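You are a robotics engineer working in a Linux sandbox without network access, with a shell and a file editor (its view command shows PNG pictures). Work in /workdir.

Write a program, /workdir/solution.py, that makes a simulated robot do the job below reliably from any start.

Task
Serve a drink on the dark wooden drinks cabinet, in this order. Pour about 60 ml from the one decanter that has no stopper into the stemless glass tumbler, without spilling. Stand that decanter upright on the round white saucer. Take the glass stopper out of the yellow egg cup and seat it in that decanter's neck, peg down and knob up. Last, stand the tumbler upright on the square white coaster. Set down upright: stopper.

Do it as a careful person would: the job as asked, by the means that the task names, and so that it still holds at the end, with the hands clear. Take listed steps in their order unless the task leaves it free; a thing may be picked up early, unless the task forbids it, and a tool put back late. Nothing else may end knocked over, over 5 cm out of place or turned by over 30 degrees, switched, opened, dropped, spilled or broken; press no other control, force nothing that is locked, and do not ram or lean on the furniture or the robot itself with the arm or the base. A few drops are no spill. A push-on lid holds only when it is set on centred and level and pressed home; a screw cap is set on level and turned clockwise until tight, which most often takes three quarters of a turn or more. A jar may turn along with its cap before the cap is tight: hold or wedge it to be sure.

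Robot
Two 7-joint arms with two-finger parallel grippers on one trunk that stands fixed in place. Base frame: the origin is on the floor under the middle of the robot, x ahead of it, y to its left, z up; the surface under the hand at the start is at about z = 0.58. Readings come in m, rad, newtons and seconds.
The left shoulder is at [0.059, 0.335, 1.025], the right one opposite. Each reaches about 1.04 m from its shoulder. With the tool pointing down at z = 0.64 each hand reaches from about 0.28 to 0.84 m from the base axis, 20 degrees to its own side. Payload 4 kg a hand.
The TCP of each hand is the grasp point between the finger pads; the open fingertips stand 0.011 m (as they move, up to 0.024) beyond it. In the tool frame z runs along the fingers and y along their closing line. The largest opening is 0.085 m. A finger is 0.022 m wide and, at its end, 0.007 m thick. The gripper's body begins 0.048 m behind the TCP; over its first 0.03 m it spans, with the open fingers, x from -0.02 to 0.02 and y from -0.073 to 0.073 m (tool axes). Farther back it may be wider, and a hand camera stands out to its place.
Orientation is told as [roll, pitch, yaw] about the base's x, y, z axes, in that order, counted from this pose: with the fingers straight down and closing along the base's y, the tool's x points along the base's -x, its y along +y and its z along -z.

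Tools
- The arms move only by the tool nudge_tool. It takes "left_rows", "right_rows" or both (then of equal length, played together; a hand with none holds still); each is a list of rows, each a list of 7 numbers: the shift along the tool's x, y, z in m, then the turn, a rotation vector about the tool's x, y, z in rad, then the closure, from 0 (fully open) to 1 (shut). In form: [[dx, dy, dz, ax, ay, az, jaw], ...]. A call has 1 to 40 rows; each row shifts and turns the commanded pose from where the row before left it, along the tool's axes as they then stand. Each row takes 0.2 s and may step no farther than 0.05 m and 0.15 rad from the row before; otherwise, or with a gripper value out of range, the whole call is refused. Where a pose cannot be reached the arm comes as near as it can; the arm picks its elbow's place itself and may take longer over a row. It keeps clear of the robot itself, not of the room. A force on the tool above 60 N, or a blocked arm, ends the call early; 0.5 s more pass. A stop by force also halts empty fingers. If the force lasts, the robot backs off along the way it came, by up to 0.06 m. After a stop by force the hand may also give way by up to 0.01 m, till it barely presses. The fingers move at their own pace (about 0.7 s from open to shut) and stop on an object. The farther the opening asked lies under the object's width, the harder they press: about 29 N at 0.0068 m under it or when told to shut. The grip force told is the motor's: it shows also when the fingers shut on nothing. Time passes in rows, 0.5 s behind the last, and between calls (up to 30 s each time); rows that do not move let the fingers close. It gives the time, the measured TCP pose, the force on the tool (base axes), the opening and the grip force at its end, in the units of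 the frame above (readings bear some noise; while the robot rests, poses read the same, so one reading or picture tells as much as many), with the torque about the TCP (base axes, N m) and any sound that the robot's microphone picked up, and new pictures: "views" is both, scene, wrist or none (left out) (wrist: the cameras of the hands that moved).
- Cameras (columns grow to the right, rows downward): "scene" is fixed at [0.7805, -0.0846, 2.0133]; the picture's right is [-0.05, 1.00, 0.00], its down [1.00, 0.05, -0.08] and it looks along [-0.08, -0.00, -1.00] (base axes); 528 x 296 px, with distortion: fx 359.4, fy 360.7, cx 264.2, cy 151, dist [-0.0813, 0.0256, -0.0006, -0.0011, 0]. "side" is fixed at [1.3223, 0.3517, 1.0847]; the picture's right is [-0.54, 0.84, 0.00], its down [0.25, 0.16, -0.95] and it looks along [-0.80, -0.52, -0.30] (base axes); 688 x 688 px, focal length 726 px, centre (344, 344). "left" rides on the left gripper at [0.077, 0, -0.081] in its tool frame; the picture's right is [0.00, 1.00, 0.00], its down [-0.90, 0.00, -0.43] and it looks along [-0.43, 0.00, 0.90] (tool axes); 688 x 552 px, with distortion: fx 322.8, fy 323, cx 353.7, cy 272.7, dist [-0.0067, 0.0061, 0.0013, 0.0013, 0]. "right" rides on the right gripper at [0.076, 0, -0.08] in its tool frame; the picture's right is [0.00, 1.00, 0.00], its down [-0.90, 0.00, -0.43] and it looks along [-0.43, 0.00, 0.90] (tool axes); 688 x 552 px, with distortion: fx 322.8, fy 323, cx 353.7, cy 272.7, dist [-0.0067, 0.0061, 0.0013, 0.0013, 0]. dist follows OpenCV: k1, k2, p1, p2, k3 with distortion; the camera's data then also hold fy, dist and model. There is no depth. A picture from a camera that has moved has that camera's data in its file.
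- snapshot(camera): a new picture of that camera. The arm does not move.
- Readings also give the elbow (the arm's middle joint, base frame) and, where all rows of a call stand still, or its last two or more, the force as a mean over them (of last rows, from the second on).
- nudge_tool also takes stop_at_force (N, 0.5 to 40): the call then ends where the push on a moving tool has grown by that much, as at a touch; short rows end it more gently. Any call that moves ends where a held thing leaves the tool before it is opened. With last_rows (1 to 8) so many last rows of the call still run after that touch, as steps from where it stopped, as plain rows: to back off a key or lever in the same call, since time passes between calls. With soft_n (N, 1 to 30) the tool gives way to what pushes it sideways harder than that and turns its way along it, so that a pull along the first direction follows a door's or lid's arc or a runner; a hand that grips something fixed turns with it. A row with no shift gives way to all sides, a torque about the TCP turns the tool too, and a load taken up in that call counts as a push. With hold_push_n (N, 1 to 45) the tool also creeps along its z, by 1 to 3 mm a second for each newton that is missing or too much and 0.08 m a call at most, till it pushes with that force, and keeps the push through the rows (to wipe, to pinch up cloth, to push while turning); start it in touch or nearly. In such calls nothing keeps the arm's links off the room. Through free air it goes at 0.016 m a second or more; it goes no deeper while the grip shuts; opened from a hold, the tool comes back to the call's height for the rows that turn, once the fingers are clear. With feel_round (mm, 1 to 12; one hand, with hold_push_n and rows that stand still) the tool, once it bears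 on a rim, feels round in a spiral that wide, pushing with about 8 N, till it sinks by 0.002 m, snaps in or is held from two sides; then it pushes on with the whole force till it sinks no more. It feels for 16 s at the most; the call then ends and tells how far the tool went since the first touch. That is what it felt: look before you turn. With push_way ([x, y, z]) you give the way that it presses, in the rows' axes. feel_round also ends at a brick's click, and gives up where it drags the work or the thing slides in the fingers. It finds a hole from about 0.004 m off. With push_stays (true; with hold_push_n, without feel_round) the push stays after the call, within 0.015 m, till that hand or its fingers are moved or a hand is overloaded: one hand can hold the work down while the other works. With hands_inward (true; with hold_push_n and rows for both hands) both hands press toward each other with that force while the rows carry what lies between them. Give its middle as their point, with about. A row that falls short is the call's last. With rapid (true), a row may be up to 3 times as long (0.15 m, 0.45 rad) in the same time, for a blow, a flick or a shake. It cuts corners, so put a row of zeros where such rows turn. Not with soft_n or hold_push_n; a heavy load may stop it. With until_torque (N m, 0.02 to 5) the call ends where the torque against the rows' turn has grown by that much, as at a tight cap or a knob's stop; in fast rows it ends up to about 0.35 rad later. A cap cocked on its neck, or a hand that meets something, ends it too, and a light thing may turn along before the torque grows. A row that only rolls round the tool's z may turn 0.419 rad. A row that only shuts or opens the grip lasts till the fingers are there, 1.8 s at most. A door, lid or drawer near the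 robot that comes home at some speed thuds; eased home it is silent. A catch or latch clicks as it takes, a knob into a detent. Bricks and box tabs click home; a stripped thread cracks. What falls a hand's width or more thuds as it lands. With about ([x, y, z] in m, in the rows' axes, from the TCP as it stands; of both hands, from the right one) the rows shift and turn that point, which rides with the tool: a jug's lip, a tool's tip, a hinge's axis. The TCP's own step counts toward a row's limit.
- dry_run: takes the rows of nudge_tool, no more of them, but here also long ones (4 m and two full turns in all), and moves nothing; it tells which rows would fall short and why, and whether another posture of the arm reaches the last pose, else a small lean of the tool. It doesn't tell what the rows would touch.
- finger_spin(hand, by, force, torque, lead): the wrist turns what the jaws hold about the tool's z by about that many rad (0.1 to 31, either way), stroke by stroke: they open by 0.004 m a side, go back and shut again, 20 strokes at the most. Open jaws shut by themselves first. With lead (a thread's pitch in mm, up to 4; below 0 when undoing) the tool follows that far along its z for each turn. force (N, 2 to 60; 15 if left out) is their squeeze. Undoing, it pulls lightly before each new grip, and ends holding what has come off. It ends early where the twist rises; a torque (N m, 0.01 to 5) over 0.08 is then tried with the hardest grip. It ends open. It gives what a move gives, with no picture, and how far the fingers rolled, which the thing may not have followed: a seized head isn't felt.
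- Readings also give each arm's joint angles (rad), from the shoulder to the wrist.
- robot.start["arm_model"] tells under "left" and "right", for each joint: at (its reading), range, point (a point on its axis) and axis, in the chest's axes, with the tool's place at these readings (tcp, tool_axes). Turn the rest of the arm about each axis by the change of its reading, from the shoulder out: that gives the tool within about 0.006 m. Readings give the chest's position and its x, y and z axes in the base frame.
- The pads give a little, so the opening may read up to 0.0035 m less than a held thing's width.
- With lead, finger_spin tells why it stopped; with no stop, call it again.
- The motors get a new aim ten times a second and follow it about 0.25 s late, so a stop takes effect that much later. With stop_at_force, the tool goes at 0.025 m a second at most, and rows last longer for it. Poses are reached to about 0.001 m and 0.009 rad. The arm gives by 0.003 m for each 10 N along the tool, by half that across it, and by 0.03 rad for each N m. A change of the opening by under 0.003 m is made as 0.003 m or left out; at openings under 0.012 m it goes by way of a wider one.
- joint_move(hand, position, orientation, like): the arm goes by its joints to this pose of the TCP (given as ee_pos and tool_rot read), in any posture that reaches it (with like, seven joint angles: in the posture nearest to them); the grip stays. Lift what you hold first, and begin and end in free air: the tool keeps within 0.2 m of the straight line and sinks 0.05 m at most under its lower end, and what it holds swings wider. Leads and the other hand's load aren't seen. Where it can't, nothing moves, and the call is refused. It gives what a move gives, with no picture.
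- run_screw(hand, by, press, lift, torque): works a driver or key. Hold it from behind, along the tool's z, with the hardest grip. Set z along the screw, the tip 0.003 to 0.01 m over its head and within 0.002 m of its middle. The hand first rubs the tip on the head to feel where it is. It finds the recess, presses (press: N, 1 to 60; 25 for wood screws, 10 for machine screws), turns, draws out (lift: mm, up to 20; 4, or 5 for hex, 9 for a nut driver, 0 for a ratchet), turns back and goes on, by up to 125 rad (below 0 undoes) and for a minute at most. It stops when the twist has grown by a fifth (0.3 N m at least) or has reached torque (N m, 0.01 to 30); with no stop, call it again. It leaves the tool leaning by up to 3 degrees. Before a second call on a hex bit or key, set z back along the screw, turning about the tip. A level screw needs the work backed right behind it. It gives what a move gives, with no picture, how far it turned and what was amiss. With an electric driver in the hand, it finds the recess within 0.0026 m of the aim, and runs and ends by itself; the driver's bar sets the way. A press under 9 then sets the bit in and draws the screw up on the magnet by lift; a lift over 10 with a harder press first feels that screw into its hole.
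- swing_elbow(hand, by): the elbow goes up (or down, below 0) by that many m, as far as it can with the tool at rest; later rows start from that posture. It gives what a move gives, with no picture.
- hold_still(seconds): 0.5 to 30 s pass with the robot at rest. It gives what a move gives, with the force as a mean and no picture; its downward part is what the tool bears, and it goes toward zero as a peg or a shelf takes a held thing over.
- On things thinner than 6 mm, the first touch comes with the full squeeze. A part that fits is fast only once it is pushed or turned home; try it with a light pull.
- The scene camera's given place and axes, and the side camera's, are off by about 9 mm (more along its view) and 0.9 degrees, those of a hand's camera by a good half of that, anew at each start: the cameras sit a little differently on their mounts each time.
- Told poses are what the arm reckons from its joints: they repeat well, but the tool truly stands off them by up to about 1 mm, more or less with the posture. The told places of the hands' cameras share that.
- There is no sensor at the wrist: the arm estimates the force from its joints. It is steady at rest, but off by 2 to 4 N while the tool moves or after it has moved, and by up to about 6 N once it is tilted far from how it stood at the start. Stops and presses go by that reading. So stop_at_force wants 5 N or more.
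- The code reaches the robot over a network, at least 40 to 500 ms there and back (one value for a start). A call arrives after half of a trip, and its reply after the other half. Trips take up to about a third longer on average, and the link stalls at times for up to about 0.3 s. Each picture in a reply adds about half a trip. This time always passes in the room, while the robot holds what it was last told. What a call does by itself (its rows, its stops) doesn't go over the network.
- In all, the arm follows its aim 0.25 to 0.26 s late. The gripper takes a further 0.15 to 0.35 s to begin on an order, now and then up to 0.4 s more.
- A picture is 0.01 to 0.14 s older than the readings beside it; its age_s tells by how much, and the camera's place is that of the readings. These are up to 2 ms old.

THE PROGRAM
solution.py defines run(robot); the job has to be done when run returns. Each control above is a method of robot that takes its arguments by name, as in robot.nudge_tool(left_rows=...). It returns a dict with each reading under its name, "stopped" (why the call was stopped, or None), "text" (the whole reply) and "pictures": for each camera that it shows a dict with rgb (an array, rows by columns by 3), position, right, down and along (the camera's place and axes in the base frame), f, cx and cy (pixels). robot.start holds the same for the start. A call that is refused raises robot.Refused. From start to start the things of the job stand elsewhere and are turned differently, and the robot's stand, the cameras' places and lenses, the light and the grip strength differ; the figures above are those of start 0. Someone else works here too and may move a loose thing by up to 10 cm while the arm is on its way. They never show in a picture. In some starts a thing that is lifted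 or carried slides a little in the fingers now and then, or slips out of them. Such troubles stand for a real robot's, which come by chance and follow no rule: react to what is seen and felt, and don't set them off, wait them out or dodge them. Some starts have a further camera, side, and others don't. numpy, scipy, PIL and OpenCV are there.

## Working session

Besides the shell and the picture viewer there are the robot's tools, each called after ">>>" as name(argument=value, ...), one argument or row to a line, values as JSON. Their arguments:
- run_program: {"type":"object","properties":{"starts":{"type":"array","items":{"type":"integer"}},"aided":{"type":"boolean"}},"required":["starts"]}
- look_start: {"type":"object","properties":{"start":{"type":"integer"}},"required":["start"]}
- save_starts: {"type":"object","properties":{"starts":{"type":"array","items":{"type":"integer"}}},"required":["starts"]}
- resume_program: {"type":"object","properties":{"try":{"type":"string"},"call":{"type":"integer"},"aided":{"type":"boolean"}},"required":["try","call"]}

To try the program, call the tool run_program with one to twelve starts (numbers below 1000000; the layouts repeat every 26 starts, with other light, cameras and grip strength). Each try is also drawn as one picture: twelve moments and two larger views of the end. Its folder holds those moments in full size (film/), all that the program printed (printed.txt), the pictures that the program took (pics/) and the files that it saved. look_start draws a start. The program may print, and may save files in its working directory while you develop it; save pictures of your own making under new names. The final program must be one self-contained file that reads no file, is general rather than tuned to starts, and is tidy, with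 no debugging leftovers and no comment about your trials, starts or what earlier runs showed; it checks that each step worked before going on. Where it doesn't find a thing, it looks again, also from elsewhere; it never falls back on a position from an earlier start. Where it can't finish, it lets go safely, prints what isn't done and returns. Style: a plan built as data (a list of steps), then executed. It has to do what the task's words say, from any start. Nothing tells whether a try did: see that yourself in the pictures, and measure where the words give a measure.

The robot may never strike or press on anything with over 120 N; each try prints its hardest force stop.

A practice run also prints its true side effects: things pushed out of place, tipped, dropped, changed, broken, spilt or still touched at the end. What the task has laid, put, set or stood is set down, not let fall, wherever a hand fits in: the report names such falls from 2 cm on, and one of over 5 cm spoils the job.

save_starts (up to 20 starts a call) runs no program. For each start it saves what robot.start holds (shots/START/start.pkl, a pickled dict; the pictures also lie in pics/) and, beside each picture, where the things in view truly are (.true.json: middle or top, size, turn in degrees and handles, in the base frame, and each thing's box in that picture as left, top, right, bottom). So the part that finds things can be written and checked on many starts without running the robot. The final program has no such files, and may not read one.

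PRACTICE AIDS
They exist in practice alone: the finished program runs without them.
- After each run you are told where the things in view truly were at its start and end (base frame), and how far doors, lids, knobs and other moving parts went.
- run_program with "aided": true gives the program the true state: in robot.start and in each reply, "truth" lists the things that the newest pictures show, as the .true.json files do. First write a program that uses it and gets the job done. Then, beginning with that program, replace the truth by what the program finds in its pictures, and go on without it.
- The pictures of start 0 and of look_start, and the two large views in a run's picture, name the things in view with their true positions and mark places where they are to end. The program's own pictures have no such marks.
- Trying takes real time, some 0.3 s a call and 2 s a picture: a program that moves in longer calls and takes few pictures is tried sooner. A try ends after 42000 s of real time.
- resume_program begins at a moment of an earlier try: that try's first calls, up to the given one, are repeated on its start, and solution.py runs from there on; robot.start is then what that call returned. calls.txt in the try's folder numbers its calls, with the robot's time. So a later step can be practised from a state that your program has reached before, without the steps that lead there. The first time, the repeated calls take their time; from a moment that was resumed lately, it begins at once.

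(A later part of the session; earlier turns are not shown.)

```bash
cd /workdir && cat src/f_hands.py src/g_eyes.py
```

```text
# ------------------------------------------------------------------------------------ the controls

ROW_TIME = 0.2


class Hands:
    """The robot's controls, in the base frame, and its newest readings."""

    def __init__(self, robot):
        self.robot, self.readings = robot, dict(robot.start)
        self.arms = {hand: Arm(robot.start["arm_model"][hand], np.array(robot.start["chest position"])) for hand in HANDS}
        self.closure = dict.fromkeys(HANDS, 0.0)

    def call(self, control, **arguments):
        try:
            reply = getattr(self.robot, control)(**arguments)
        except self.robot.Refused as refusal:
            raise Refusal(f"{control} was refused: {refusal}") from None
        self.readings.update(reply)
        return reply

    @property
    def time(self):
        return self.readings["t"]

    def joints(self, hand):
        return np.array(self.readings[hand + "_joint angles"])

    def pose(self, hand):
        return np.array(self.readings[hand + "_ee_pos"]), axes_of(self.readings[hand + "_tool_rot"])

    def width(self, hand):
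        return self.readings[hand + "_gripper_width"]

    def wait(self, seconds):
        self.call("hold_still", seconds=seconds)

    def grip(self, hand, opening):
        self.closure[hand] = float(np.clip(1 - opening / OPENING, 0, 1))
        self.call("nudge_tool", **{hand + "_rows": [[0.0] * 6 + [self.closure[hand]]]})

    def trace(self, hand, poses, **options):
        """One row to each of the poses. Tells why the robot stopped early, if it did."""
        (position, axes), rows = self.pose(hand), []
        for next_position, next_axes in poses:
            rows.append([*map(float, (next_position - position) @ axes), *map(float, turn_between(axes, next_axes)),
                         self.closure[hand]])
            position, axes = next_position, next_axes
        return self.call("nudge_tool", **{hand + "_rows": rows}, **options)["stopped"]

    def line(self, hand, position, axes, speed):
        """Poses on a straight line from where the tool is, with a soft start and end."""
        start, start_axes = self.pose(hand)
        spin = turn_between(start_axes, axes)
        count = 1 + int(max(np.linalg.norm(position - start), 0.25 * np.linalg.norm(spin)) / (speed * ROW_TIME))
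        shares = (1 - np.cos(np.linspace(0, np.pi, min(count, 39) + 2)[1:])) / 2
        return [(start + t * (position - start), start_axes @ turn(t * spin)) for t in shares]

    def glide(self, hand, position, axes, speed=0.08, slack=0.02):
        """Move the tool straight to a pose."""
        stopped = self.trace(hand, self.line(hand, position, axes, speed))
        if stopped or np.linalg.norm(self.pose(hand)[0] - position) > slack:
            raise Trouble(f"the {hand} hand did not get there: {stopped or 'it fell short'}")

    def touch(self, hand, position, axes, force, speed=0.02):
        """Move the tool straight toward a pose, and tell whether it met something on the way."""
        return bool(self.trace(hand, self.line(hand, position, axes, speed), stop_at_force=force))

    def swing(self, hand, route):
        """Take the empty hand through these postures, in pieces so short that it keeps to the line."""
        for start, end in zip(route, route[1:]):
            for q in np.linspace(start, end, 1 + int(np.ceil(np.abs((end - start) * LEVERS).max() / 0.6 - 0.005)))[1:]:
                position, axes = self.arms[hand].pose(q)
                reply = self.call("joint_move", hand=hand, position=position.tolist(),
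                                  orientation=angles_of(axes).tolist(), like=q.tolist())
                meant, reached = self.arms[hand].forward(np.array([q, self.joints(hand)]))[0]
                if reply["stopped"] or np.abs(reached - meant).max() > 0.035:
                    raise Trouble(f"the {hand} arm did not get there: {reply['stopped'] or 'it took another posture'}")

    def picture(self, camera):
        picture = self.call("snapshot", camera=camera)["pictures"][camera]
        return dict(picture, camera=camera)


# ------------------------------------------------------------------------------------ finding things

CABINET_TOP = Slab(CABINET, 0.0, "wood", step=0.03)
# Edges of the open fingers' pads in the tool frame, each from one corner to another.
PAD_EDGES = np.array([[(x0, side * y0, z0), (x1, side * y1, z1)] for side in (-1, 1) for x0, y0, z0, x1, y1, z1 in (
    (0.011, 0.0433, -0.0255, 0.011, 0.0433, 0.009), (0.011, 0.0485, -0.0255, 0.011, 0.0485, 0.009),
    (0.011, 0.0433, -0.0255, 0.011, 0.0485, -0.0255), (0.011, 0.0433, 0.009, 0.011, 0.0485, 0.009),
    (0.011, 0.0425, 0.009, -0.011, 0.0425, 0.009), (-0.011, 0.0425, -0.015, -0.011, 0.0425, 0.009))])


def pads(position, axes, eye):
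    """The outline of the open fingers' pads, for each of these places of the tool."""
    start, end = np.moveaxis(PAD_EDGES @ axes.T, 1, 0)[:, :, None]
    points = position[:, None] + (start + Round.shares(10)[:, None] * (end - start)).reshape(-1, 3)
    return points, np.cross(np.repeat(end - start, 10, axis=1).reshape(-1, 3), eye - points), np.ones(points.shape[:2], bool)


pads.colour = None
BALL = np.vstack([ring(np.cos(a), np.sin(a), 10) for a in np.linspace(-1.2, 1.2, 5)])


def gripper_parts(width):
    """Corners of the convex parts of a gripper, in the tool frame."""
    y = width / 2
    tip = np.sqrt(0.057 ** 2 - (y - 0.005) ** 2) - 0.032
    sections = ((0.0115, ((y - 0.001, tip), (y + 0.008, tip), (y + 0.013, tip - 0.04), (y - 0.001, tip - 0.04))),
                (0.0195, ((y + 0.002, tip - 0.04), (y + 0.014, tip - 0.045), (0.02, -0.08), (0.006, -0.075))),
                (0.0135, ((y + 0.014, tip - 0.035), (y + 0.026, tip - 0.04), (0.07, -0.08), (0.05, -0.085))),
                (0.02, ((0, -0.054), (0.025, -0.054), (0.04, -0.085), (0, -0.085))))
    return [np.array([(x, side * y, z) for x in (-half, half) for y, z in corners])
            for half, corners in sections for side in (-1, 1)]


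def on_top(values, z=TOP):
    return np.column_stack([values[:, :2], np.full(len(values), z)])


class Eyes:
    """Finds the things in pictures, and learns how each camera really sits on its mount."""

    def __init__(self, hands):
        self.hands, self.room = hands, None
        self.mounts = {camera: np.zeros(6) for camera in (*HANDS, "scene")}

    def look(self, camera):
        """A new view, with what the arms hide in it."""
        picture, hiders = self.hands.picture(camera), []
        for hand in HANDS:
            position, axes = self.hands.pose(hand)
            hiders += [position + part @ axes.T for part in gripper_parts(self.hands.width(hand))]
            if hand != camera:
                points, _, tool = self.hands.arms[hand].forward(self.hands.joints(hand)[None])
                middles, radii = Arm.balls(points, tool, 0.0)
                hiders += [middle + radius * BALL for middle, radius in zip(middles[0], radii) if radius > 0.025]
        if camera in HANDS:
            picture["position"] = camera_place(*self.hands.pose(camera))
        view = View(picture, self.mounts, hiders)
        view.tool = self.hands.pose(camera) if camera in HANDS and self.hands.width(camera) > OPENING - 0.001 else None
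        return view

    def place(self, shape, views, about, reach, others=()):
        """The best match of an upright thing beside others, within reach of a place and at its height: score and foot."""
        outline = shape.outline

        def score(values, coarse):
            feet = on_top(values, about[2])
            axis = np.column_stack([np.cos(values[:, 2]), np.sin(values[:, 2])]) if values.shape[1] > 2 else UP
            fit = np.full(len(feet), -1.0)
            gaps = [np.hypot(*(feet - t.foot)[:, :2].T) - 0.75 * (t.radius + shape.bulk[0][0]) for t in others]
            some = np.flatnonzero(np.min([self.room.inside(feet) + 0.02] + gaps, axis=0) > 0)
            if len(some):
                fit[some] = match(outline, feet[some], axis if axis is UP else axis[some], views, coarse)[0]
            return fit

        turned = isinstance(outline, Slab)
        step = min(0.01 if outline.colour else 0.006, reach / 2)
        count = round(reach / step)
        fit, best = search(score, [*about[:2], *[0] * turned], (step, step, 0.22)[:2 + turned], (count, count, 3)[:2 + turned],
                           rivals=1 + min(count // 4, 4))
        return fit, at_height(best, about[2])

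    def find_cabinet(self, views):
        """Find the cabinet's top: anywhere at first, later near where it was found before."""
        def score(values, coarse):
            return match(CABINET_TOP, on_top(values), np.column_stack([np.cos(values[:, 2]), np.sin(values[:, 2])]),
                         views, coarse)[0]

        if self.room:
            fit, best = search(score, [*self.room.middle[:2], np.radians(self.room.heading)], (0.015, 0.015, 0.025), (4, 4, 2), 0.001)
        else:
            fit, best = search(score, (0.7, 0, 0), (0.05, 0.05, 0.09), (8, 14, 18), 0.002, rivals=4)
        if fit < 0.15:
            raise Trouble("the cabinet is not to be seen")
        heading = np.degrees(best[2])
        self.room = Room(best[:2], heading if level(heading)[:2] @ best[:2] > 0 else heading + 180)
        return self.room

    def calibrate(self, views, things, reach):
        """Fit the cameras' mounts, and the things' places, to where each view shows them and the hand's own pads."""
        marks = []                  # view, number of the thing, points about it, and their pixels
        for view in views:
            for number, thing in enumerate(things):
                fit, foot = self.place(thing.shape, [view], thing.foot, reach * (2 if view.camera == "scene" else 1))
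                if fit > thing.shape.clear * (1.6 if thing.shape.outline.colour == "white" else 1):
                    middle = (0.5 * thing.height + foot[2] - TOP) * UP[None]
                    marks.append((view, number, middle, view.project(at_height(foot, TOP) + middle)[0]))
            if view.tool:
                (position, axes), bare = view.tool, view.hidden_by(())
                fit, seen_at = search(lambda places, coarse: match(pads, places, axes, [bare], coarse)[0],
                                      position, [0.004] * 3, 5, 0.0001, rivals=3)
                corners = PAD_EDGES[:, 0].reshape(2, -1, 3).mean(axis=1) @ axes.T
                if fit > 0.25:
                    marks.append((view, len(things), position + corners, view.project(seen_at + corners)[0]))
        cameras = list(self.mounts)

        def misses(values):
            mounts, feet = values[:6 * len(cameras)].reshape(-1, 6), on_top(values[6 * len(cameras):].reshape(-1, 2))
            feet = np.vstack([feet, np.zeros(3)])
            return np.concatenate([((view.project(feet[number] + points, mounts[cameras.index(view.camera)])[0] - pixels)
                                    / (1.5 if number == len(things) else 0.5)).ravel() for view, number, points, pixels in marks]
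                                  + [(mounts / np.repeat([0.015, 0.012], 3)).ravel(), (values - start) / 0.1])

        start = np.concatenate([*self.mounts.values(), *(thing.foot[:2] for thing in things)])
        values = least_squares(misses, start, loss="soft_l1", x_scale=0.001).x
        self.mounts.update(zip(cameras, values[:6 * len(cameras)].reshape(-1, 6)))
        for thing, foot in zip(things, on_top(values[6 * len(cameras):].reshape(-1, 2))):
            thing.foot = at_height(foot, thing.foot[2])
        for view in views:
            view.mask()

    def find_decanter(self, views, others):
        """The clearest decanter beside the others, of whatever height: its match, how well a knob matches on it, itself."""
        _, about = self.place(decanter_shape(0.19, False), views, self.room.place(0, 0), CABINET[1] + 0.05, others)
        fit, foot, height = max(((*self.place(decanter_shape(height, False), views, about, 0.006), height)
                                 for height in np.arange(0.171, 0.225, 0.005)), key=lambda found: found[0])
        knobs = foot + (height - PEG + np.linspace(-0.004, 0.006, 6))[:, None] * UP
        knob = match(Round(ball=(*KNOB, 200), step=0.004), knobs, UP, views, 0.002)[0].max()
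        return fit, knob, Thing(decanter_shape(height, True), foot)

    def find_all(self, views):
        """Everything on the cabinet, from views that cover its top."""
        def find(shape, least, bearer=None):
            fit, foot = (self.place(shape, views, bearer.seat, 0.012) if bearer else
                         self.place(shape, views, self.room.place(0, 0), CABINET[1] + 0.05, things))
            if fit < least:
                raise Trouble(f"the {shape.name} is not to be seen")
            things.append(Thing(shape, foot))

        things, openness = [], {}
        for shape in (EGG_CUP, SAUCER, COASTER):
            find(shape, 0.5 * shape.clear)
        self.calibrate(views, things, 0.03)
        self.find_cabinet(views)
        while len(openness) < 6:
            fit, knob, thing = self.find_decanter(views, things)
            if fit < thing.shape.clear:
                break
            things.append(thing)
            openness[thing] = self.place(DECANTER, views, thing.foot, 0.006)[0] - knob
        best, second = sorted([0, 0, *openness.values()], reverse=True)[:2]
        if best < second + 0.07:
            raise Trouble("it does not show which decanter has no stopper")
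        max(openness, key=openness.get).shape = DECANTER
        find(STOPPER, STOPPER.clear, bearer=things[0])
        find(TUMBLER, TUMBLER.clear)
        with suppress(Trouble):
            for _ in range(8):
                find(GLASS, GLASS.clear)
        self.calibrate(views, things[1:], 0.008)
        things[0].foot = at_height(next(t for t in things if t.shape is STOPPER).foot, TOP)
        return things

    @staticmethod
    def under_neck(views, foot, reach):
        """The place under the lip of the open decanter, which may lean; foot is where it matches as if upright."""
        def score(values, coarse):
            lips = on_top(values, foot[2] + 0.2)
            up = unit(lips - foot - 0.07 * UP)
            return sum(match(part, lips - 0.2 * up, up, views, coarse)[0] for part in NECK)

        return at_height(search(score, foot[:2], (0.003, 0.003), round(reach / 0.003), rivals=3)[1], foot[2])

    def see_in_hand(self, hold, views):
        """Correct how a held thing sits between the pads, where it may have slid or swung."""
        position, axes = self.hands.pose(hold.hand)
        closing = np.array([0.0, 1.0, 0.0])
        outline = BARE_STOPPER if hold.thing.shape is STOPPER else hold.thing.shape.outline

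        def seats(values):
            swing = Rotation.from_rotvec(values[:, 2:] * closing)
            return swing.apply(hold.foot + values[:, :2] @ [hold.up, np.cross(closing, hold.up)]), swing.apply(hold.up)

        def score(values, coarse):
            foot, up = seats(values)
            fit = match(outline, position + foot @ axes.T, up @ axes.T, views, coarse)[0]
            return fit - 0.01 * np.linalg.norm(values / (0.008, 0.004, 0.08), axis=1)

        fit, best = search(score, np.zeros(3), (0.003, 0.003, 0.025), (6, 6, 9), rivals=3)
        hold.foot, hold.up = (a[0] for a in seats(best[None]))
        return fit


class Gauge:
    """Reads the tumbler from a camera at rest, by how it has changed since it held so many millilitres.

    The drink darkens a band of the near wall. Its surface, above that band, darkens or glints.
    """

    HEIGHTS = np.arange(0.0, 0.09, 0.0005)
    DEPTHS = np.arange(0.0, 0.05, 0.0003)

    def __init__(self, tumbler, view, ml):
        self.foot, self.ml, self.floors = tumbler.foot, ml, []
        self.before, self.outline = self.brightness(view), self.outline_in(view)
        angles = bearing(view.eye - self.foot) + np.degrees(np.arcsin(np.linspace(-0.9, 0.9, 31)))
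        z = self.HEIGHTS[:, None, None]
        outward = np.interp(z, *np.transpose(BOWL)) * [level(angle) for angle in angles]
        self.wall = self.foot + z * UP + outward
        ray = self.wall - view.eye
        self.enters = self.wall[..., 2] - self.foot[2]          # heights at which the lines of sight cross the walls
        self.leaves = self.enters - 2 * ray[..., 2] * dot(outward, ray) / dot(ray, ray * [1, 1, 0])
        self.seen = view.at(view.depth, self.wall)[1]
        if ml > 5:
            self.seen &= self.volume(self.leaves - BOWL[0][0]) > ml

    @staticmethod
    def volume(depth):
        return 1e6 * np.pi * np.interp(BOWL[0][0] + depth / 2, *np.transpose(BOWL)) ** 2 * depth

    def outline_in(self, view):
        return match(TUMBLER.outline, self.foot[None], UP, [view], 0.003)[0][0]

    def in_place(self, view):
        return self.outline_in(view) > 0.5 * self.outline - 0.02

    @staticmethod
    def brightness(view):
        return cv2.GaussianBlur(view.rgb[..., 0].astype(np.float32), (0, 0), 0.8) + 2

    def floor(self, darker, seen):
        """The height at which the darkening begins, by this and all earlier readings."""
        rows = (darker * seen).sum(axis=1) / (seen.sum(axis=1) + 3)
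        steps = np.convolve(rows, np.repeat([1, -1], 6) / 6, "same") * (np.abs(self.HEIGHTS - BOWL[0][0]) < 0.007)
        if steps.max() > 0.08:
            self.floors.append(self.HEIGHTS[steps.argmax()] - 0.0003)
        return np.median(self.floors or [BOWL[0][0]])

    def read(self, view):
        """The millilitres in the tumbler."""
        ratio = self.brightness(view) / self.before
        darker, seen = view.at(1 - ratio / np.median(ratio[::4, ::4]), self.wall)
        darker, seen = darker.clip(-0.45, 0.45), seen & self.seen
        floor = self.floor(darker, seen)
        seen &= self.enters > floor
        levels = floor + self.DEPTHS[:, None]
        band = self.enters[seen] < levels
        surface = ~band & (self.leaves[seen] < levels)
        explained = 0.0
        for part, change, least in ((band, darker[seen], 0.25), (surface, np.abs(darker[seen]), 0.05)):
            total, count = part @ change, part.sum(axis=1)
            mean = np.maximum(total / (count + 20), least)
            explained = explained + mean * (2 * total - mean * count)
        return max(self.ml, float(self.volume(self.DEPTHS[np.argmax(explained)])))
```

```bash
cd /workdir && sed -n 1,340p src/h_job.py
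```

```text
# ------------------------------------------------------------------------------------ the job

NOBODY = (np.array([[-5.0, 0.0, 0.0]]), np.zeros(1))        # balls of an arm that is out of the way
DETOUR = 3.5                                                # price of setting a thing down on the way
ATTEMPTS = 8                                                # at each step
STRAY = 0.11                                                # how far somebody else may move a thing
# Views of each hand over the cabinet: how far to its own side it looks, the camera's dips and its rolls.
SURVEY = ((0.32, (40, 50, 60), (0,)), (0.12, (55, 65), (180, 90, -90)), (-0.1, (35, 45, 55), (0, 180)), (0.24, (60, 70), (90, -90)))
# Where a peg is tried, one place after the other, about the place where its hole was seen.
PROBES = np.vstack([np.zeros(3), ring(0.002, 0, 6), ring(0.0038, 0, 12)])
SHORTFALL = 6                                               # ml that are not worth topping up
SWELL = 4                                                   # ml by which the level seems higher under the stream
FIRST_TILT, LAST_TILT = 78, POUR_PATH[-1][0]                # between these the drink begins to run


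@dataclass
class Hold:
    hand: str
    thing: Thing
    foot: np.ndarray                # in the tool frame
    up: np.ndarray
    width: float
    bearer: Thing                   # what it was taken from
    lifted: bool = False


class Option(namedtuple("Option", "hand ways bearer")):
    """The ways in which one hand can move a thing onto a bearer (None for the cabinet)."""

    @property
    def cost(self):
        return self.ways.cost.min(initial=np.inf)

    def best(self):
        if not len(self.ways):
            raise Trouble("there is no way to move it from where it is")
        return self.ways.best(1)


def cheapest(options):
    return min(options, key=lambda option: option.cost)


def other(hand):
    return HANDS[hand == "left"]


def joined(*balls):
    return tuple(np.concatenate(part) for part in zip(*balls))


def keep_out(place, radius, height):
    """A stand-in for whatever may stand about a place."""
    return Thing(Shape("unknown", (), ((radius, height),), None, 0), place)


class Job:
    def __init__(self, robot):
        self.hands = Hands(robot)
        self.eyes = Eyes(self.hands)
        self.chance = np.random.default_rng(0)
        self.room, self.things = None, []
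        self.hold, self.lost, self.setbacks = None, None, 0
        self.refused = {hand: np.zeros((0, 7)) for hand in HANDS}       # postures that the robot found no way to
        self.trails = {hand: np.zeros((0, 7)) for hand in HANDS}        # postures that each arm last came by
        self.tilt, self.poured = 0.0, 0.0

    # ---- what is known

    def thing(self, name):
        return next(t for t in self.things if t.name == name)

    def standing(self, things=None):
        return [t for t in things or self.things if not (self.hold and t is self.hold.thing)]

    def bearers(self, thing):
        """The things that are made to bear this one."""
        return [t for t in self.standing() if t.name in SEATS and SEATS[t.name].rider == thing.name]

    def bearer_of(self, thing):
        """The thing that this one stands on, or None for the cabinet."""
        return next((t for t in self.bearers(thing) if np.linalg.norm(t.seat - thing.foot) < 0.035), None)

    def planner(self, hand, others=NOBODY, things=None):
        """A planner for a hand as if it were empty. Plans that are yet to be begun keep something in reserve."""
        return Planner(self.hands.arms[hand], self.room, self.standing(things), others,
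                       1.04 if self.hold or self.setbacks > 1 else 0.94, self.hands.width(hand))

    def loaded(self, hand):
        """A planner for a hand as it is."""
        planner = self.planner(hand)
        return planner.holding(self.hold.thing) if self.hold and self.hold.hand == hand else planner

    def present(self, hand):
        """The one way that consists of staying as the arm is."""
        q, (position, axes) = self.hands.joints(hand), self.hands.pose(hand)
        held = (self.hold.foot, self.hold.up) if self.hold and self.hold.hand == hand else (UP, UP)
        arrays = [np.array([a]) for a in (q, position, axes, *held, 0.0, 0.0)]
        return Ways(*arrays, legs=(Leg("now", arrays[1], arrays[2], arrays[0]),))

    def body(self, hand):
        now = self.present(hand)
        return self.loaded(hand).body(now.q, now)

    def shaken(self, hand, ways):
        """The ways with their costs blurred, more after each setback, so that a new attempt goes differently."""
        refusals = (spans(ways.legs[0].q * LEVERS, self.refused[hand] * LEVERS) < 0.35).sum(axis=1)
        return replace(ways, cost=ways.cost + 2 * refusals + self.chance.uniform(0, 0.5 * self.setbacks, len(ways)))

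    def free_spots(self, thing, count):
        """Open places on the cabinet that both arms get to best, and a price for each."""
        spots, others = self.room.spots(0.03, thing.radius + 0.025), [t for t in self.standing() if t is not thing]
        gap = self.room.distance(spots + 0.004 * UP, others, cabinet=False) - thing.radius
        reach = np.sort([np.linalg.norm((spots - arm.shoulder)[:, :2], axis=1) for arm in self.hands.arms.values()], axis=0)
        prices = 10 * np.maximum(reach[1] - 0.78, 0) + 8 * np.abs(reach[0] - 0.68) + 25 * np.maximum(0.06 - gap, 0)
        prices += self.chance.uniform(0, 0.2 + 0.3 * self.setbacks, len(spots))
        chosen = []
        for i in np.argsort(prices):
            if gap[i] > 0.02 and len(chosen) < count and all(apart(spots[i], spots[j]) > 0.055 for j in chosen):
                chosen.append(i)
        return spots[chosen].reshape(-1, 3), prices[chosen] - min(prices[chosen], default=0)

    # ---- moving an empty hand

    def travel(self, hand, ways, insist=True):
        """Take an empty hand to the first leg of the best of these ways that it can get to; returns that way.

        If it insists, the other hand has to make way. Where that holds something, its step has to begin anew.
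        """
        planner = self.planner(hand, self.body(other(hand)))
        free = ways[planner.strain(ways.legs[0].q)[:, 0] <= 1.05]
        for _ in range(4 if len(free) else 0):
            route, way = planner.transit(self.hands.joints(hand), self.shaken(hand, free).best(24), self.trails[hand], self.chance)
            if way is None:
                break
            try:
                self.hands.swing(hand, route)
                self.trails[hand] = np.vstack([self.trails[hand], route[:-1]])[-12:]
                return way
            except Refusal:
                self.refused[hand] = np.vstack([self.refused[hand], route[-1]])
        if insist and not self.hold:
            self.park(other(hand), insist=False)
            return self.travel(hand, ways, insist=False)
        if insist:
            self.give_way()
            self.park(hand, insist=False)
        raise Trouble(f"there was no free path for the {hand} hand")

    def give_way(self):
        """Take what is held as far from the other arm as a short straight move allows, or let go if it still stands."""
        if not self.hold.lifted:
            return self.let_go()
        hand, others = self.hold.hand, self.body(other(self.hold.hand))
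        planner = self.planner(hand, others).holding(self.hold.thing)
        ways = self.present(hand).branch(*[(-0.2, -0.1, 0, 0.1, 0.2)] * 2, (0, 0.08, 0.16))
        ways = planner.follow(ways, "aside", ways.position + ways.choice, ways.axes)
        if len(ways):
            gaps = [spans(planner.body(ways.q[[i]], ways[[i]])[0], others[0]).min() for i in range(len(ways))]
            self.carry(self.shaken(hand, replace(ways, cost=ways.cost - 20 * np.array(gaps))).best(1), "aside")

    def park(self, hand, clear_of=NOBODY, insist=True):
        """Raise an empty hand near its own shoulder."""
        planner = self.planner(hand, joined(self.body(other(hand)), clear_of))
        side = 1 if hand == "left" else -1
        places = list(product((-30, 0, 30, 60), (0.4, 0.5), (0.0, 0.15)))
        position = np.array([planner.arm.shoulder + far * level(side * a) + z * UP for a, far, z in places])
        axes = np.array([facing(side * a, 60) for a, _, _ in places])
        self.travel(hand, planner.postures("park", position, axes, (-30, 0, 30)), insist)

    def watch(self, hand, target, subjects, clear_of=NOBODY, unlike=(), **sights):
        """Put an empty hand where it sees a place, crosswise to other eyes and clear of the other arm. Tells if it could."""
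        views = self.planner(hand, joined(self.body(other(hand)), clear_of)).views(target, subjects, **sights)
        if not len(views):
            self.park(hand, clear_of)
            return False
        sight = unit((camera_place(views.position, views.axes) - target) * [1, 1, 0])
        views.cost = views.cost + sum(1.5 * (sight @ unit((eye - target) * [1, 1, 0])) ** 2 for eye in unlike)
        self.travel(hand, views)
        return True

    # ---- looking

    def look(self, *cameras):
        self.hands.wait(0.5)
        return [self.eyes.look(camera) for camera in cameras]

    def survey(self):
        """Find the cabinet, then look along it with both hands and find what stands on it."""
        views = self.look("scene", *HANDS * (self.setbacks > 0))
        self.room = self.eyes.find_cabinet(views)
        self.things = [keep_out(self.room.place(0, v), 0.2, 0.26) for v in np.arange(-0.4, 0.41, 0.1)]
        for hand, side in zip(HANDS, (1, -1)):
            self.park(other(hand))
            for along, dips, rolls in SURVEY:
                u, v = (-0.08, side * along) + self.chance.uniform(-0.06, 0.06, 2) * (self.setbacks > 0)
                if self.watch(hand, self.room.place(u, v), self.things, dips=dips, distances=(0.48, 0.56), rolls=rolls):
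                    views += self.look(hand)
        self.things = self.eyes.find_all(views)
        self.room = self.eyes.room

    def look_round(self, hands, views, target, subjects, **sights):
        """These views and more of a place, each from a new side, by these hands in turn."""
        for hand in hands:
            if self.watch(hand, target, subjects, unlike=[view.eye for view in views], **sights):
                views = views + self.look(hand)
        return views

    def cleared(self, thing, views):
        """The views without what other things hide of this one."""
        hiders = [t.foot + part for t in self.standing() if t not in (thing, *self.bearers(thing)) for part in t.slices()]
        if self.hold:
            position, axes = self.hands.pose(self.hold.hand)
            lean = swing_onto(UP, axes @ self.hold.up)
            hiders += [position + axes @ self.hold.foot + part @ lean.T for part in self.hold.thing.slices()]
        return [view.hidden_by([*view.hiders, *hiders]) for view in views]

    def locate(self, thing, views, reach):
        """The best match of a thing within reach of its last place, on one of its bearers or on the cabinet."""
        bearers = self.bearers(thing)
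        found = [self.eyes.place(thing.shape, views, bearer.seat, 0.75 * bearer.radius)
                 for bearer in bearers if apart(bearer.foot, thing.foot) < reach]
        if thing.shape is not STOPPER:
            beside = [keep_out(t.foot, t.radius - thing.radius, 0) if t in bearers else t       # it may rest on their rims
                      for t in self.standing() if t is not thing and t.foot[2] < TOP + 0.003]
            found.append(self.eyes.place(thing.shape, views, at_height(thing.foot, TOP), reach, beside))
        return max(found, key=lambda match_and_foot: match_and_foot[0], default=(0.0, thing.foot))

    def refined(self, thing, views, foot):
        """A decanter counts as standing right under its lip, since it may lean in a saucer."""
        if thing.shape is not DECANTER:
            return foot
        return self.eyes.under_neck(views, foot, 0.021 if foot[2] > TOP + 0.003 else 0.006)

    def confirm(self, thing, views):
        """Make sure that the views show a thing in its place rather than elsewhere; returns where they show its foot."""
        views, clear = self.cleared(thing, views), thing.shape.clear
        seen = match(thing.shape.outline, thing.foot[None], UP, views)[1][0]
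        fit, foot = self.eyes.place(thing.shape, views, thing.foot, 0.012)
        rival, elsewhere = self.locate(thing, views, STRAY)
        moved = rival > max(fit + 0.02 * (1 + self.setbacks), 0.7 * clear) and apart(elsewhere, thing.foot) > 0.022
        if moved or fit < 0.6 * clear * seen / (seen + 0.3):
            self.lost = thing
            raise Trouble(f"the {thing.name} is not to be seen in its place")
        return self.refined(thing, views, foot) if seen > 0.3 else thing.foot

    def correct(self, thing, views):
        """Confirm a thing and put its place right; returns by how much."""
        shift = self.confirm(thing, views) - thing.foot
        if np.linalg.norm(shift) > 0.014:
            self.lost = thing
            raise Trouble(f"the {thing.name} is off its place")
        thing.foot = thing.foot + shift
        return shift

    def seek(self, lost):
        """Look from several sides for a lost thing, and for what stood under and on it."""
        pile = sorted((t for t in self.standing() if apart(t.foot, lost.foot) < 0.035), key=lambda t: t.foot[2])
        free = [hand for hand in HANDS if not (self.hold and self.hold.hand == hand)]
        for hand in free:
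            now = self.present(hand)
            if len(self.planner(hand, self.body(other(hand))).follow(now, "rise", now.position + 0.15 * UP, now.axes)):
                self.hands.glide(hand, now.position[0] + 0.15 * UP, now.axes[0])
        unknown = keep_out(pile[-1].foot, STRAY + lost.radius, pile[-1].height)
        self.things.append(unknown)
        try:
            views = self.look_round((free * 4)[:4], [], at_height(lost.foot, TOP + 0.04), (*pile, unknown),
                                    dips=(45, 55, 65), distances=(0.44, 0.52)) + self.look("scene")
        finally:
            self.things.remove(unknown)
        for thing in pile:
            cleared = self.cleared(thing, views)
            found = (self.locate(thing, cleared, reach) for reach in (STRAY + 0.02, 2 * CABINET[1]))
            foot = next((foot for fit, foot in found if fit > thing.shape.clear * (1 - 0.05 * self.setbacks)), None)
            if foot is None:
                raise Trouble(f"the {thing.name} is not to be found")
            thing.foot = self.refined(thing, cleared, foot)
        self.lost = None

    # ---- taking and setting down

    def fetching(self, thing, things):
        """For each hand that may take or has the thing: a planner that holds it, and the ways up to having it lifted."""
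        if self.hold and self.hold.thing is thing:
            planner, now = self.planner(self.hold.hand, things=things).holding(thing), self.present(self.hold.hand)
            return [(self.hold.hand, planner, now if self.hold.lifted else planner.lift(now, self.hold.bearer))]
        bearer, planners = self.bearer_of(thing), [self.planner(hand, things=things) for hand in HANDS]
        return [(hand, planner.holding(thing),
                 planner.holding(thing).lift(self.shaken(hand, planner.grasp(thing, bearer)).best(250), bearer))
                for hand, planner in zip(HANDS, planners)]

    def delivery(self, thing, things, bearer, places=None, prices=0.0):
        """The best option to set a thing on a bearer, or on one of some places of the cabinet."""
        places = np.array([bearer.seat]) if bearer else places
        return cheapest(Option(hand, planner.set_down(ways.best(60), places, bearer, prices), bearer)
                        for hand, planner, ways in self.fetching(thing, things))

    def imagined(self, thing, spot):
        """A thing as if it stood on a spot, and all things with it."""
        moved = Thing(thing.shape, spot)
        return moved, [moved if t is thing else t for t in self.things]

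    def stance(self, thing):
        """Foot and axis of a thing as it stands. In the saucer a decanter leans about a point over the middle."""
        bearer, top = self.bearer_of(thing), thing.foot + thing.height * UP
        up = unit(top - bearer.seat - SAUCER_PIVOT * UP) if bearer and bearer.shape is SAUCER else UP
        return top - thing.height * up, up

    def aim(self, thing, axes, cameras):
        """Look at a thing; returns the pose, near these axes, at which closing the fingers does not shift it."""
        self.correct(thing, self.look(*cameras))
        (foot, up), grasp, closing = self.stance(thing), GRASPS[thing.name], axes[:, 1]
        axes = swing_onto(closing, unit(closing - dot(closing, up) * up)) @ axes
        return foot + grasp.height * up - grasp.short * axes[:, 2], axes

    def take(self, hand, thing, way):
        """Grasp a thing as this way begins."""
        grasp, bearer = GRASPS[thing.name], self.bearer_of(thing)
        position, axes = way.leg("grasp").position[0], way.leg("grasp").axes[0]
        self.park(hand)
        watched = self.watch(other(hand), thing.foot + 0.6 * thing.height * UP, (thing, bearer),
                             self.planner(hand).swept(way, "before", "grasp"), [camera_place(position, axes)])
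        cameras = HANDS if watched else (hand,)
        self.hands.grip(hand, grasp.opening)
        self.travel(hand, way)
        try:
            for back in (0.05, 0.045):
                position, axes = self.aim(thing, way.leg("grasp").axes[0], cameras)
                self.hands.glide(hand, position - back * axes[:, 2], axes)
            met = self.hands.touch(hand, position, axes, force=10)
            if not met:
                self.hands.grip(hand, 0.0)
            if met or abs(self.hands.width(hand) - grasp.width) > 0.006:
                self.lost = thing
                raise Trouble(f"the {thing.name} did not come between the fingers")
        except Trouble:
            self.hands.grip(hand, grasp.opening)
            self.hands.glide(hand, position - 0.10 * axes[:, 2], axes)
```

```bash
cd /workdir && sed -n 341,670p src/h_job.py
```

```text
            raise
        (position, axes), (foot, up) = self.hands.pose(hand), self.stance(thing)
        foot, up = np.array([foot - position, up]) @ axes * [1, 0, 1]               # the pads centre and align it
        self.hold = Hold(hand, thing, foot, unit(up), self.hands.width(hand), bearer)

    def let_go(self):
        """Open the fingers and draw them back."""
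        hold, self.hold = self.hold, None
        self.hands.grip(hold.hand, GRASPS[hold.thing.name].opening)
        position, axes = self.hands.pose(hold.hand)
        self.hands.glide(hold.hand, position - 0.10 * axes[:, 2], axes, speed=0.05)

    def check_hold(self):
        """Make sure that what was taken is still between the fingers."""
        hold = self.hold
        if hold and self.hands.width(hold.hand) < hold.width - 0.008:
            position, axes = self.hands.pose(hold.hand)
            hold.thing.foot, self.lost = at_height(position + axes @ hold.foot, TOP), hold.thing
            self.let_go()
            raise Trouble(f"the {hold.thing.name} slipped out of the fingers")

    def carry(self, way, *names):
        """Move the held thing along these legs of a way."""
        hold = self.hold
        for leg in way.legs:
            position, axes = self.hands.pose(hold.hand)
            off = np.linalg.norm(leg.position[0] - position) + 0.2 * np.linalg.norm(turn_between(axes, leg.axes[0]))
            if leg.name in names and off > 0.003:
                self.hands.glide(hold.hand, leg.position[0], leg.axes[0], speed=0.025 if leg.name == "draw" else 0.07)
                self.check_hold()
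                hold.lifted = hold.lifted or leg.name != "draw"

    def over(self, place):
        """The tool's pose at which the held thing is upright with its foot at a place."""
        axes = righted(self.hands.pose(self.hold.hand)[1], self.hold.up)
        return place - axes @ self.hold.foot, axes

    def hover(self, place, height, speed=0.05):
        self.hands.glide(self.hold.hand, *self.over(place + height * UP), speed=speed)
        self.check_hold()

    def lower(self, place, force):
        """Lower the held thing toward a place until it is borne, and tell how far above that place this is."""
        hand, (position, axes) = self.hold.hand, self.over(place)
        heights = [np.inf]
        while len(heights) < 5 and self.hands.touch(hand, position - 0.012 * UP, axes, force, speed=0.008):
            heights.append(self.hands.pose(hand)[0][2] - position[2])
            if heights[-1] < 0.006 or heights[-2] - heights[-1] < 0.002:
                break
        self.check_hold()
        return self.hands.pose(hand)[0][2] - position[2]

    def land(self, place, bearer):
        """Bring the held thing to rest on a place just below it. A peg is tried, lightly, until it finds its hole."""
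        pegged, clear = bearer is not None and bearer.shape is DECANTER, 0.03
        for spot in place + (PROBES if pegged else PROBES[:1]):
            self.hover(spot, clear, speed=0.02)
            height = self.lower(spot, force=3 if pegged else 6)
            if -0.009 < height < (0.006 if pegged else 0.02):
                return spot
            clear = max(height, 0) + 0.006
            self.hover(spot, clear, speed=0.02)
            if not 0 < height < PEG - 0.005:
                break
        self.hover(place, 0.05)
        self.lost = bearer
        raise Trouble(f"the {self.hold.thing.name} did not come to rest where it should")

    def put(self, way, bearer):
        """Set the held thing down as a way has it, on a bearer or on the cabinet."""
        hand, thing = self.hold.hand, self.hold.thing
        planner, down = self.loaded(hand), way.leg("down")
        place = down.position[0] + down.axes[0] @ way.foot[0]
        watch = partial(self.watch, other(hand), place + (0.02 + 0.3 * thing.height) * UP, (bearer,),
                        unlike=[camera_place(down.position[0], down.axes[0])],
                        hiders=self.planner(hand).swept(way, "above", "down"), **CLOSE_LOOK if thing.shape is STOPPER else {})
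        centred, earlier = bearer is not None and bearer.shape is SAUCER, []
        if centred and self.watch(other(hand), place, (bearer, thing), unlike=[place + down.axes[0][:, 1]],
                                  hiders=self.planner(hand).swept(way, "now"), dips=(40, 52, 64)):
            earlier = self.look(other(hand))
        watched = watch(clear_of=planner.swept(way, *(leg.name for leg in way.legs)))
        self.carry(way, "draw", "lift", "carry", "above")
        watched = watched or watch(clear_of=planner.swept(way, "above", "down", "away"))
        cameras = HANDS if watched else (hand, "scene")
        for _ in range(2):
            self.hover(place, CARRY_HEIGHTS[0])
            views = self.look(*cameras)
            self.eyes.see_in_hand(self.hold, views)
            if bearer and thing.shape is STOPPER:
                self.confirm(bearer, views)
            elif bearer:
                place = place + self.correct(bearer, earlier + views)
        thing.foot = self.land(place, bearer)
        self.let_go()
        views = self.look(*cameras)
        if centred:
            thing.foot = self.confirm(thing, views)
            views = self.look_round((other(hand), hand), views, thing.seat, (thing, bearer), **CLOSE_LOOK)
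        thing.foot = self.confirm(thing, views)

    def move(self, thing, choose):
        """Take a thing, unless it is in hand, and set it down; choose gives the option to go by."""
        if not self.hold:
            option = choose()
            self.take(option.hand, thing, option.best())
        option = choose()
        if not len(option.ways) and not self.hold.lifted:
            self.let_go()
        self.put(option.best(), option.bearer)

    def aside(self, thing):
        """The best option to get a held thing out of the hand."""
        if thing.shape is STOPPER:
            return self.delivery(thing, self.things, self.thing("egg cup"))
        return self.delivery(thing, self.things, None, *self.free_spots(thing, 6))

    def free_hands(self):
        if self.hold and self.hold.lifted:
            self.move(self.hold.thing, partial(self.aside, self.hold.thing))
        elif self.hold:
            self.let_go()

    def toward(self, thing, bearer):
        """The best option to bring a thing onto a bearer, or else to where it can be taken anew for that."""
        direct = self.delivery(thing, self.things, bearer)
        if thing.shape is STOPPER:
            return direct if len(direct.ways) or not self.hold else self.aside(thing)
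        if direct.cost < DETOUR + 1.5:
            return direct
        spots, prices = self.free_spots(thing, 5)
        prices = prices + DETOUR + [self.delivery(*self.imagined(thing, spot), bearer).cost for spot in spots]
        return cheapest([direct, self.delivery(thing, self.things, None, spots, prices)])

    def stand(self, thing, on):
        """Stand a thing on another one, and do it again while it is seen to be off the middle."""
        thing, bearer = self.thing(thing), self.thing(on)
        if self.hold and self.hold.thing is not thing:
            self.free_hands()
        for moves in range(5):
            slack = min(0.008 + 0.002 * (moves + self.setbacks), 0.02)
            if not self.hold and self.bearer_of(thing) is bearer and apart(thing.foot, bearer.foot) < slack:
                return
            self.move(thing, partial(self.toward, thing, bearer))
        raise Trouble(f"the {thing.name} does not stand on the {bearer.name}")

    # ---- pouring

    @staticmethod
    def gauging(planner, way, tumbler):
        """What the other hand has to keep clear of while this way of pouring is gone, and how it sees the level."""
        return planner.swept(way, "over", "tilt", "pour"), dict(
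            target=tumbler.foot + 0.03 * UP, subjects=(tumbler,), hiders=planner.swept(way, "pour"), **LEVEL_LOOK)

    def pouring(self, tumbler, things):
        """The best option to pour into a tumbler, with the other hand watching, and to set the decanter down."""
        decanter, saucer, options = self.thing("decanter"), self.thing("saucer"), []
        for hand, planner, ways in self.fetching(decanter, things):
            ways = self.shaken(hand, planner.pour(ways.best(80), tumbler))
            prices, untried = np.full(len(ways), np.inf), np.ones(len(ways), bool)
            for _ in range(8):
                if not untried.any() or ways.cost[untried].min() > (ways.cost + prices).min():
                    break
                first = np.flatnonzero(untried)[np.argmin(ways.cost[untried])]
                clear_of, sights = self.gauging(planner, ways[[first]], tumbler)
                alike = (ways.choice == ways.choice[first]).all(axis=1)
                prices[alike] = self.planner(other(hand), clear_of, things).views(**sights).cost.min(initial=np.inf)
                untried &= ~alike
            ways = replace(ways, cost=ways.cost + prices)[np.isfinite(prices)].best(60)
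            spots, prices = self.free_spots(decanter, 4)
            options += [Option(hand, planner.set_down(ways, np.array([saucer.seat]), saucer), saucer),
                        Option(hand, planner.set_down(ways.best(20), spots, None, prices + DETOUR + 0.5), None)]
        return cheapest(options)

    def make_room(self, cost):
        """Move the tumbler to where the pouring costs much less than this, if there is such a place. Tells if it did."""
        tumbler = self.thing("tumbler")
        spots, prices = self.free_spots(tumbler, 6)
        prices = prices + DETOUR + [self.pouring(*self.imagined(tumbler, spot)).cost for spot in spots]
        choose = partial(self.delivery, tumbler, self.things, None, spots, prices)
        if choose().cost >= cost:
            return False
        self.move(tumbler, choose)
        return True

    def ready_to_pour(self, decanter, tumbler):
        """Get the decanter into a hand that can pour from it; returns the way to go on."""
        if self.hold and self.hold.thing is not decanter:
            self.free_hands()
        option = self.pouring(tumbler, self.things)
        if not self.hold and option.cost > DETOUR + 4 + self.setbacks and self.make_room(option.cost):
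            option = self.pouring(tumbler, self.things)
        if not self.hold and len(option.ways):
            self.take(option.hand, decanter, option.ways.best(1))
            option = self.pouring(tumbler, self.things)
        if not len(option.ways):
            self.move(decanter, partial(self.aside, decanter))
            raise Trouble("there was no way to pour from where the things stood")
        return option.ways.best(1)

    def pour(self, ml):
        """Pour from the open decanter into the tumbler."""
        if self.poured > ml - SHORTFALL:
            return
        tumbler = self.thing("tumbler")
        way = self.ready_to_pour(self.thing("decanter"), tumbler)
        hand, watcher, planner = self.hold.hand, other(self.hold.hand), self.loaded(self.hold.hand)
        legs = ("now", "draw", "lift", "rise", "over")
        coming = planner.swept(way, *legs)
        if self.watch(watcher, tumbler.foot + 0.05 * UP, (tumbler,), coming, hiders=self.body(hand), dips=(40, 52, 64)):
            self.correct(tumbler, self.look(watcher))
        tipping, sights = self.gauging(planner, way, tumbler)
        watched = self.watch(watcher, clear_of=joined(coming, tipping), **sights)
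        self.carry(way, *legs)
        if not (watched or self.watch(watcher, clear_of=tipping, **sights)):
            raise Trouble("the free hand cannot watch the tumbler")
        upright, tilted = way.leg("over").axes[0], way.leg("pour").axes[0]
        side = -np.sign(np.cross(upright @ way.up[0], tilted @ way.up[0]) @ upright[:, 2])
        tip = partial(self.tip, partial(pouring_pose, upright, self.hold.foot, self.hold.up, tumbler.foot + tumbler.height * UP, side))
        try:
            for tilt, speed in ((0, 12), (55, 12), (FIRST_TILT, 8)):
                tip(tilt, speed)
                views = self.look(watcher)
                self.confirm(tumbler, views)
            self.meter(tip, Gauge(tumbler, views[0], self.poured), watcher, ml)
        finally:
            if self.hold:
                tip(min(self.tilt, 55), 12)
                tip(0, 12)

    def tip(self, pose_at, tilt, speed):
        """Tip the decanter over the tumbler to a tilt, at so many degrees a second."""
        count = min(40, 1 + int(abs(tilt - self.tilt) / (speed * ROW_TIME)))
        shares = (1 - np.cos(np.linspace(0, np.pi, count + 1)[1:])) / 2
        stopped = self.hands.trace(self.hold.hand, [pose_at(t) for t in self.tilt + shares * (tilt - self.tilt)])
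        self.tilt = tilt
        self.check_hold()
        if stopped:
            raise Trouble(f"the pouring hand was stopped: {stopped}")

    def meter(self, tip, gauge, watcher, ml):
        """Tip on for a thin stream until the level is about to reach the mark; let it settle, and top it up if need be."""
        while True:
            flow = 0.0
            while self.poured + 1.5 * flow < ml + SWELL:
                if self.tilt >= LAST_TILT:
                    raise Trouble("too little drink is seen to come")
                wanted, before, since = np.clip((ml - self.poured) / 7, 1.5, 4.5), self.poured, self.hands.time
                step = np.clip(0.1 * flow + 0.2 * (wanted - flow), -0.6, 0.9)
                tip(self.tilt + step, abs(step) / (3.5 * ROW_TIME) + 0.01)
                self.poured = self.read(gauge, watcher)
                flow += 0.5 * ((self.poured - before) / (self.hands.time - since) - flow)
            running = self.tilt
            tip(running - 7, 15)
            self.hands.wait(3.5)
            self.poured = float(np.median([self.read(gauge, watcher) for _ in range(3)]))
            if self.poured > ml - SHORTFALL:
                return
            tip(running - 1, 4)

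    def read(self, gauge, watcher):
        view = self.eyes.look(watcher)
        if not gauge.in_place(view):
            self.lost = self.thing("tumbler")
            raise Trouble("the tumbler has gone from under the lip")
        return gauge.read(view)

    # ---- the course of the job

    def finish(self):
        """Set down what may still be held, and take the hands away."""
        self.free_hands()
        for hand in HANDS:
            self.park(hand)

    def accomplish(self, step):
        """Do a step, anew after each setback. Tells if it was done."""
        for self.setbacks in range(ATTEMPTS):
            try:
                self.check_hold()
                if self.lost:
                    self.seek(self.lost)
                step.action(self, **step.arguments)
                return True
            except Trouble as trouble:
                print(f"{step.text}: {trouble}")
        return False

    def stand_down(self):
        """Lower what is held straight onto the cabinet and let go. Over anything else it is safer in the hand."""
        if self.hold:
            position, axes = self.hands.pose(self.hold.hand)
            place, radius = at_height(position + axes @ self.hold.foot, TOP), self.hold.thing.radius
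            free = self.room.distance(place[None] + 0.004 * UP, self.standing(), cabinet=False)[0]
            if min(free, self.room.inside(place)) < radius or self.lower(place, force=6) > 0.015:
                raise Trouble(f"the {self.hold.thing.name} cannot be let go safely")
            self.let_go()
        self.finish()

    def give_up(self, ways_out):
        """Leave everything as safely as may be, by the first of these steps that can be done."""
        for step in ways_out if self.room else ():
            self.lost = None
            if self.accomplish(step):
                return


Step = namedtuple("Step", "text action arguments")
PLAN = [
    Step("find the things on the cabinet", Job.survey, {}),
    Step("pour about 60 ml into the tumbler", Job.pour, dict(ml=60)),
    Step("stand the decanter on the saucer", Job.stand, dict(thing="decanter", on="saucer")),
    Step("seat the stopper in the decanter", Job.stand, dict(thing="stopper", on="decanter")),
    Step("stand the tumbler on the coaster", Job.stand, dict(thing="tumbler", on="coaster")),
    Step("take the hands clear", Job.finish, {}),
]
WAYS_OUT = [PLAN[-1], Step("stand down what is held", Job.stand_down, {})]


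def run(robot):
    job = Job(robot)
    for number, step in enumerate(PLAN):
        if not job.accomplish(step):
            job.give_up(WAYS_OUT)
            print("not done:", "; ".join(step.text for step in PLAN[number:]))
            return
    print(f"done, with about {job.poured:.0f} ml in the tumbler")
```

```bash
cd /workdir && cp solution.py /tmp/before_wrap.py && awk 'length>120 {print FILENAME":"FNR":"length": "$0}' src/*.py
```

```text
src/b_view.py:42:121:         parts = [cv2.remap(image, part, None, cv2.INTER_LINEAR) for part in np.array_split(flat, 1 + len(flat) // 30000)]
src/b_view.py:115:121:     """The outline of a round thing: walls of (height, radius); rings and a ball of (height, radius, degrees in view)."""
src/b_view.py:149:127:         points, normals = (np.concatenate([np.stack(np.broadcast_arrays(*part[i], far)[:3], axis=2) for part in parts], axis=1)
src/c_things.py:37:122:                 ((0.024, 0.032), (0.018, 0.069)), Round(rings=[(0.027, 0.024, 260)], ball=(*KNOB, 360), step=0.004), 0.25)
src/c_things.py:51:122: BARE_STOPPER = Round([((0.001, 0.0112), (0.02, 0.0112))], [(0.002, 0.011, 180), (PEG, 0.0232, 200), (0.029, 0.0235, 300)],
src/c_things.py:123:123:         for cx, cy, radius, top in self.posts + [(*t.foot[:2], r, t.foot[2] + h) for t in things for r, h in t.shape.bulk]:
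src/e_plan.py:100:125:         return replace(self, things=[t for t in self.things if t is not thing], opening=GRASPS[thing.name].width, held=thing)
src/e_plan.py:110:121:         rings = np.vstack([ring(np.interp(z, heights, radii), z, 9) for z in heights[-1] * np.array([0, 0.21, 0.42, 1])])
src/e_plan.py:185:124:         ways = self.follow(ways, "draw", ways.position + ways.choice[:, :1] * inward, ways.axes, near=(bearer,), borne=True)
src/e_plan.py:215:121:         ways.cost = ways.cost + np.broadcast_to(prices, len(feet))[ways.choice[:, 0].astype(int)] + 2 * ways.choice[:, 2]
src/e_plan.py:252:129:     def views(self, target, subjects, hiders=None, dips=(28, 40, 52), distances=(0.3, 0.38, 0.48, 0.6), rolls=(0, 90, -90, 180)):
src/e_plan.py:264:130:         eyes, axes, cost = (np.array([pose[i] for pose in poses]).reshape(-1, *size) for i, size in enumerate(((3,), (3, 3), ())))
src/f_hands.py:13:122:         self.arms = {hand: Arm(robot.start["arm_model"][hand], np.array(robot.start["chest position"])) for hand in HANDS}
src/g_eyes.py:17:125:     return points, np.cross(np.repeat(end - start, 10, axis=1).reshape(-1, 3), eye - points), np.ones(points.shape[:2], bool)
src/g_eyes.py:64:122:         """The best match of an upright thing beside others, within reach of a place and at its height: score and foot."""
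src/g_eyes.py:80:127:         fit, best = search(score, [*about[:2], *[0] * turned], (step, step, 0.22)[:2 + turned], (count, count, 3)[:2 + turned],
src/g_eyes.py:91:134:             fit, best = search(score, [*self.room.middle[:2], np.radians(self.room.heading)], (0.015, 0.015, 0.025), (4, 4, 2), 0.001)
src/g_eyes.py:121:121:             return np.concatenate([((view.project(feet[number] + points, mounts[cameras.index(view.camera)])[0] - pixels)
src/g_eyes.py:122:129:                                     / (1.5 if number == len(things) else 0.5)).ravel() for view, number, points, pixels in marks]
src/g_eyes.py:134:124:         """The clearest decanter beside the others, of whatever height: its match, how well a knob matches on it, itself."""
src/h_job.py:10:132: SURVEY = ((0.32, (40, 50, 60), (0,)), (0.12, (55, 65), (180, 90, -90)), (-0.1, (35, 45, 55), (0, 180)), (0.24, (60, 70), (90, -90)))
src/h_job.py:116:124:         reach = np.sort([np.linalg.norm((spots - arm.shoulder)[:, :2], axis=1) for arm in self.hands.arms.values()], axis=0)
src/h_job.py:135:131:             route, way = planner.transit(self.hands.joints(hand), self.shaken(hand, free).best(24), self.trails[hand], self.chance)
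src/h_job.py:174:125:         """Put an empty hand where it sees a place, crosswise to other eyes and clear of the other arm. Tells if it could."""
src/h_job.py:213:122:         hiders = [t.foot + part for t in self.standing() if t not in (thing, *self.bearers(thing)) for part in t.slices()]
src/h_job.py:226:123:             beside = [keep_out(t.foot, t.radius - thing.radius, 0) if t in bearers else t       # it may rest on their rims
src/h_job.py:238:121:         """Make sure that the views show a thing in its place rather than elsewhere; returns where they show its foot."""
src/h_job.py:285:121:         """For each hand that may take or has the thing: a planner that holds it, and the ways up to having it lifted."""
src/h_job.py:416:126:                         hiders=self.planner(hand).swept(way, "above", "down"), **CLOSE_LOOK if thing.shape is STOPPER else {})
src/h_job.py:515:121:         """Move the tumbler to where the pouring costs much less than this, if there is such a place. Tells if it did."""
src/h_job.py:558:135:         tip = partial(self.tip, partial(pouring_pose, upright, self.hold.foot, self.hold.up, tumbler.foot + tumbler.height * UP, side))
src/h_job.py:581:123:         """Tip on for a thin stream until the level is about to reach the mark; let it settle, and top it up if need be."""
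```

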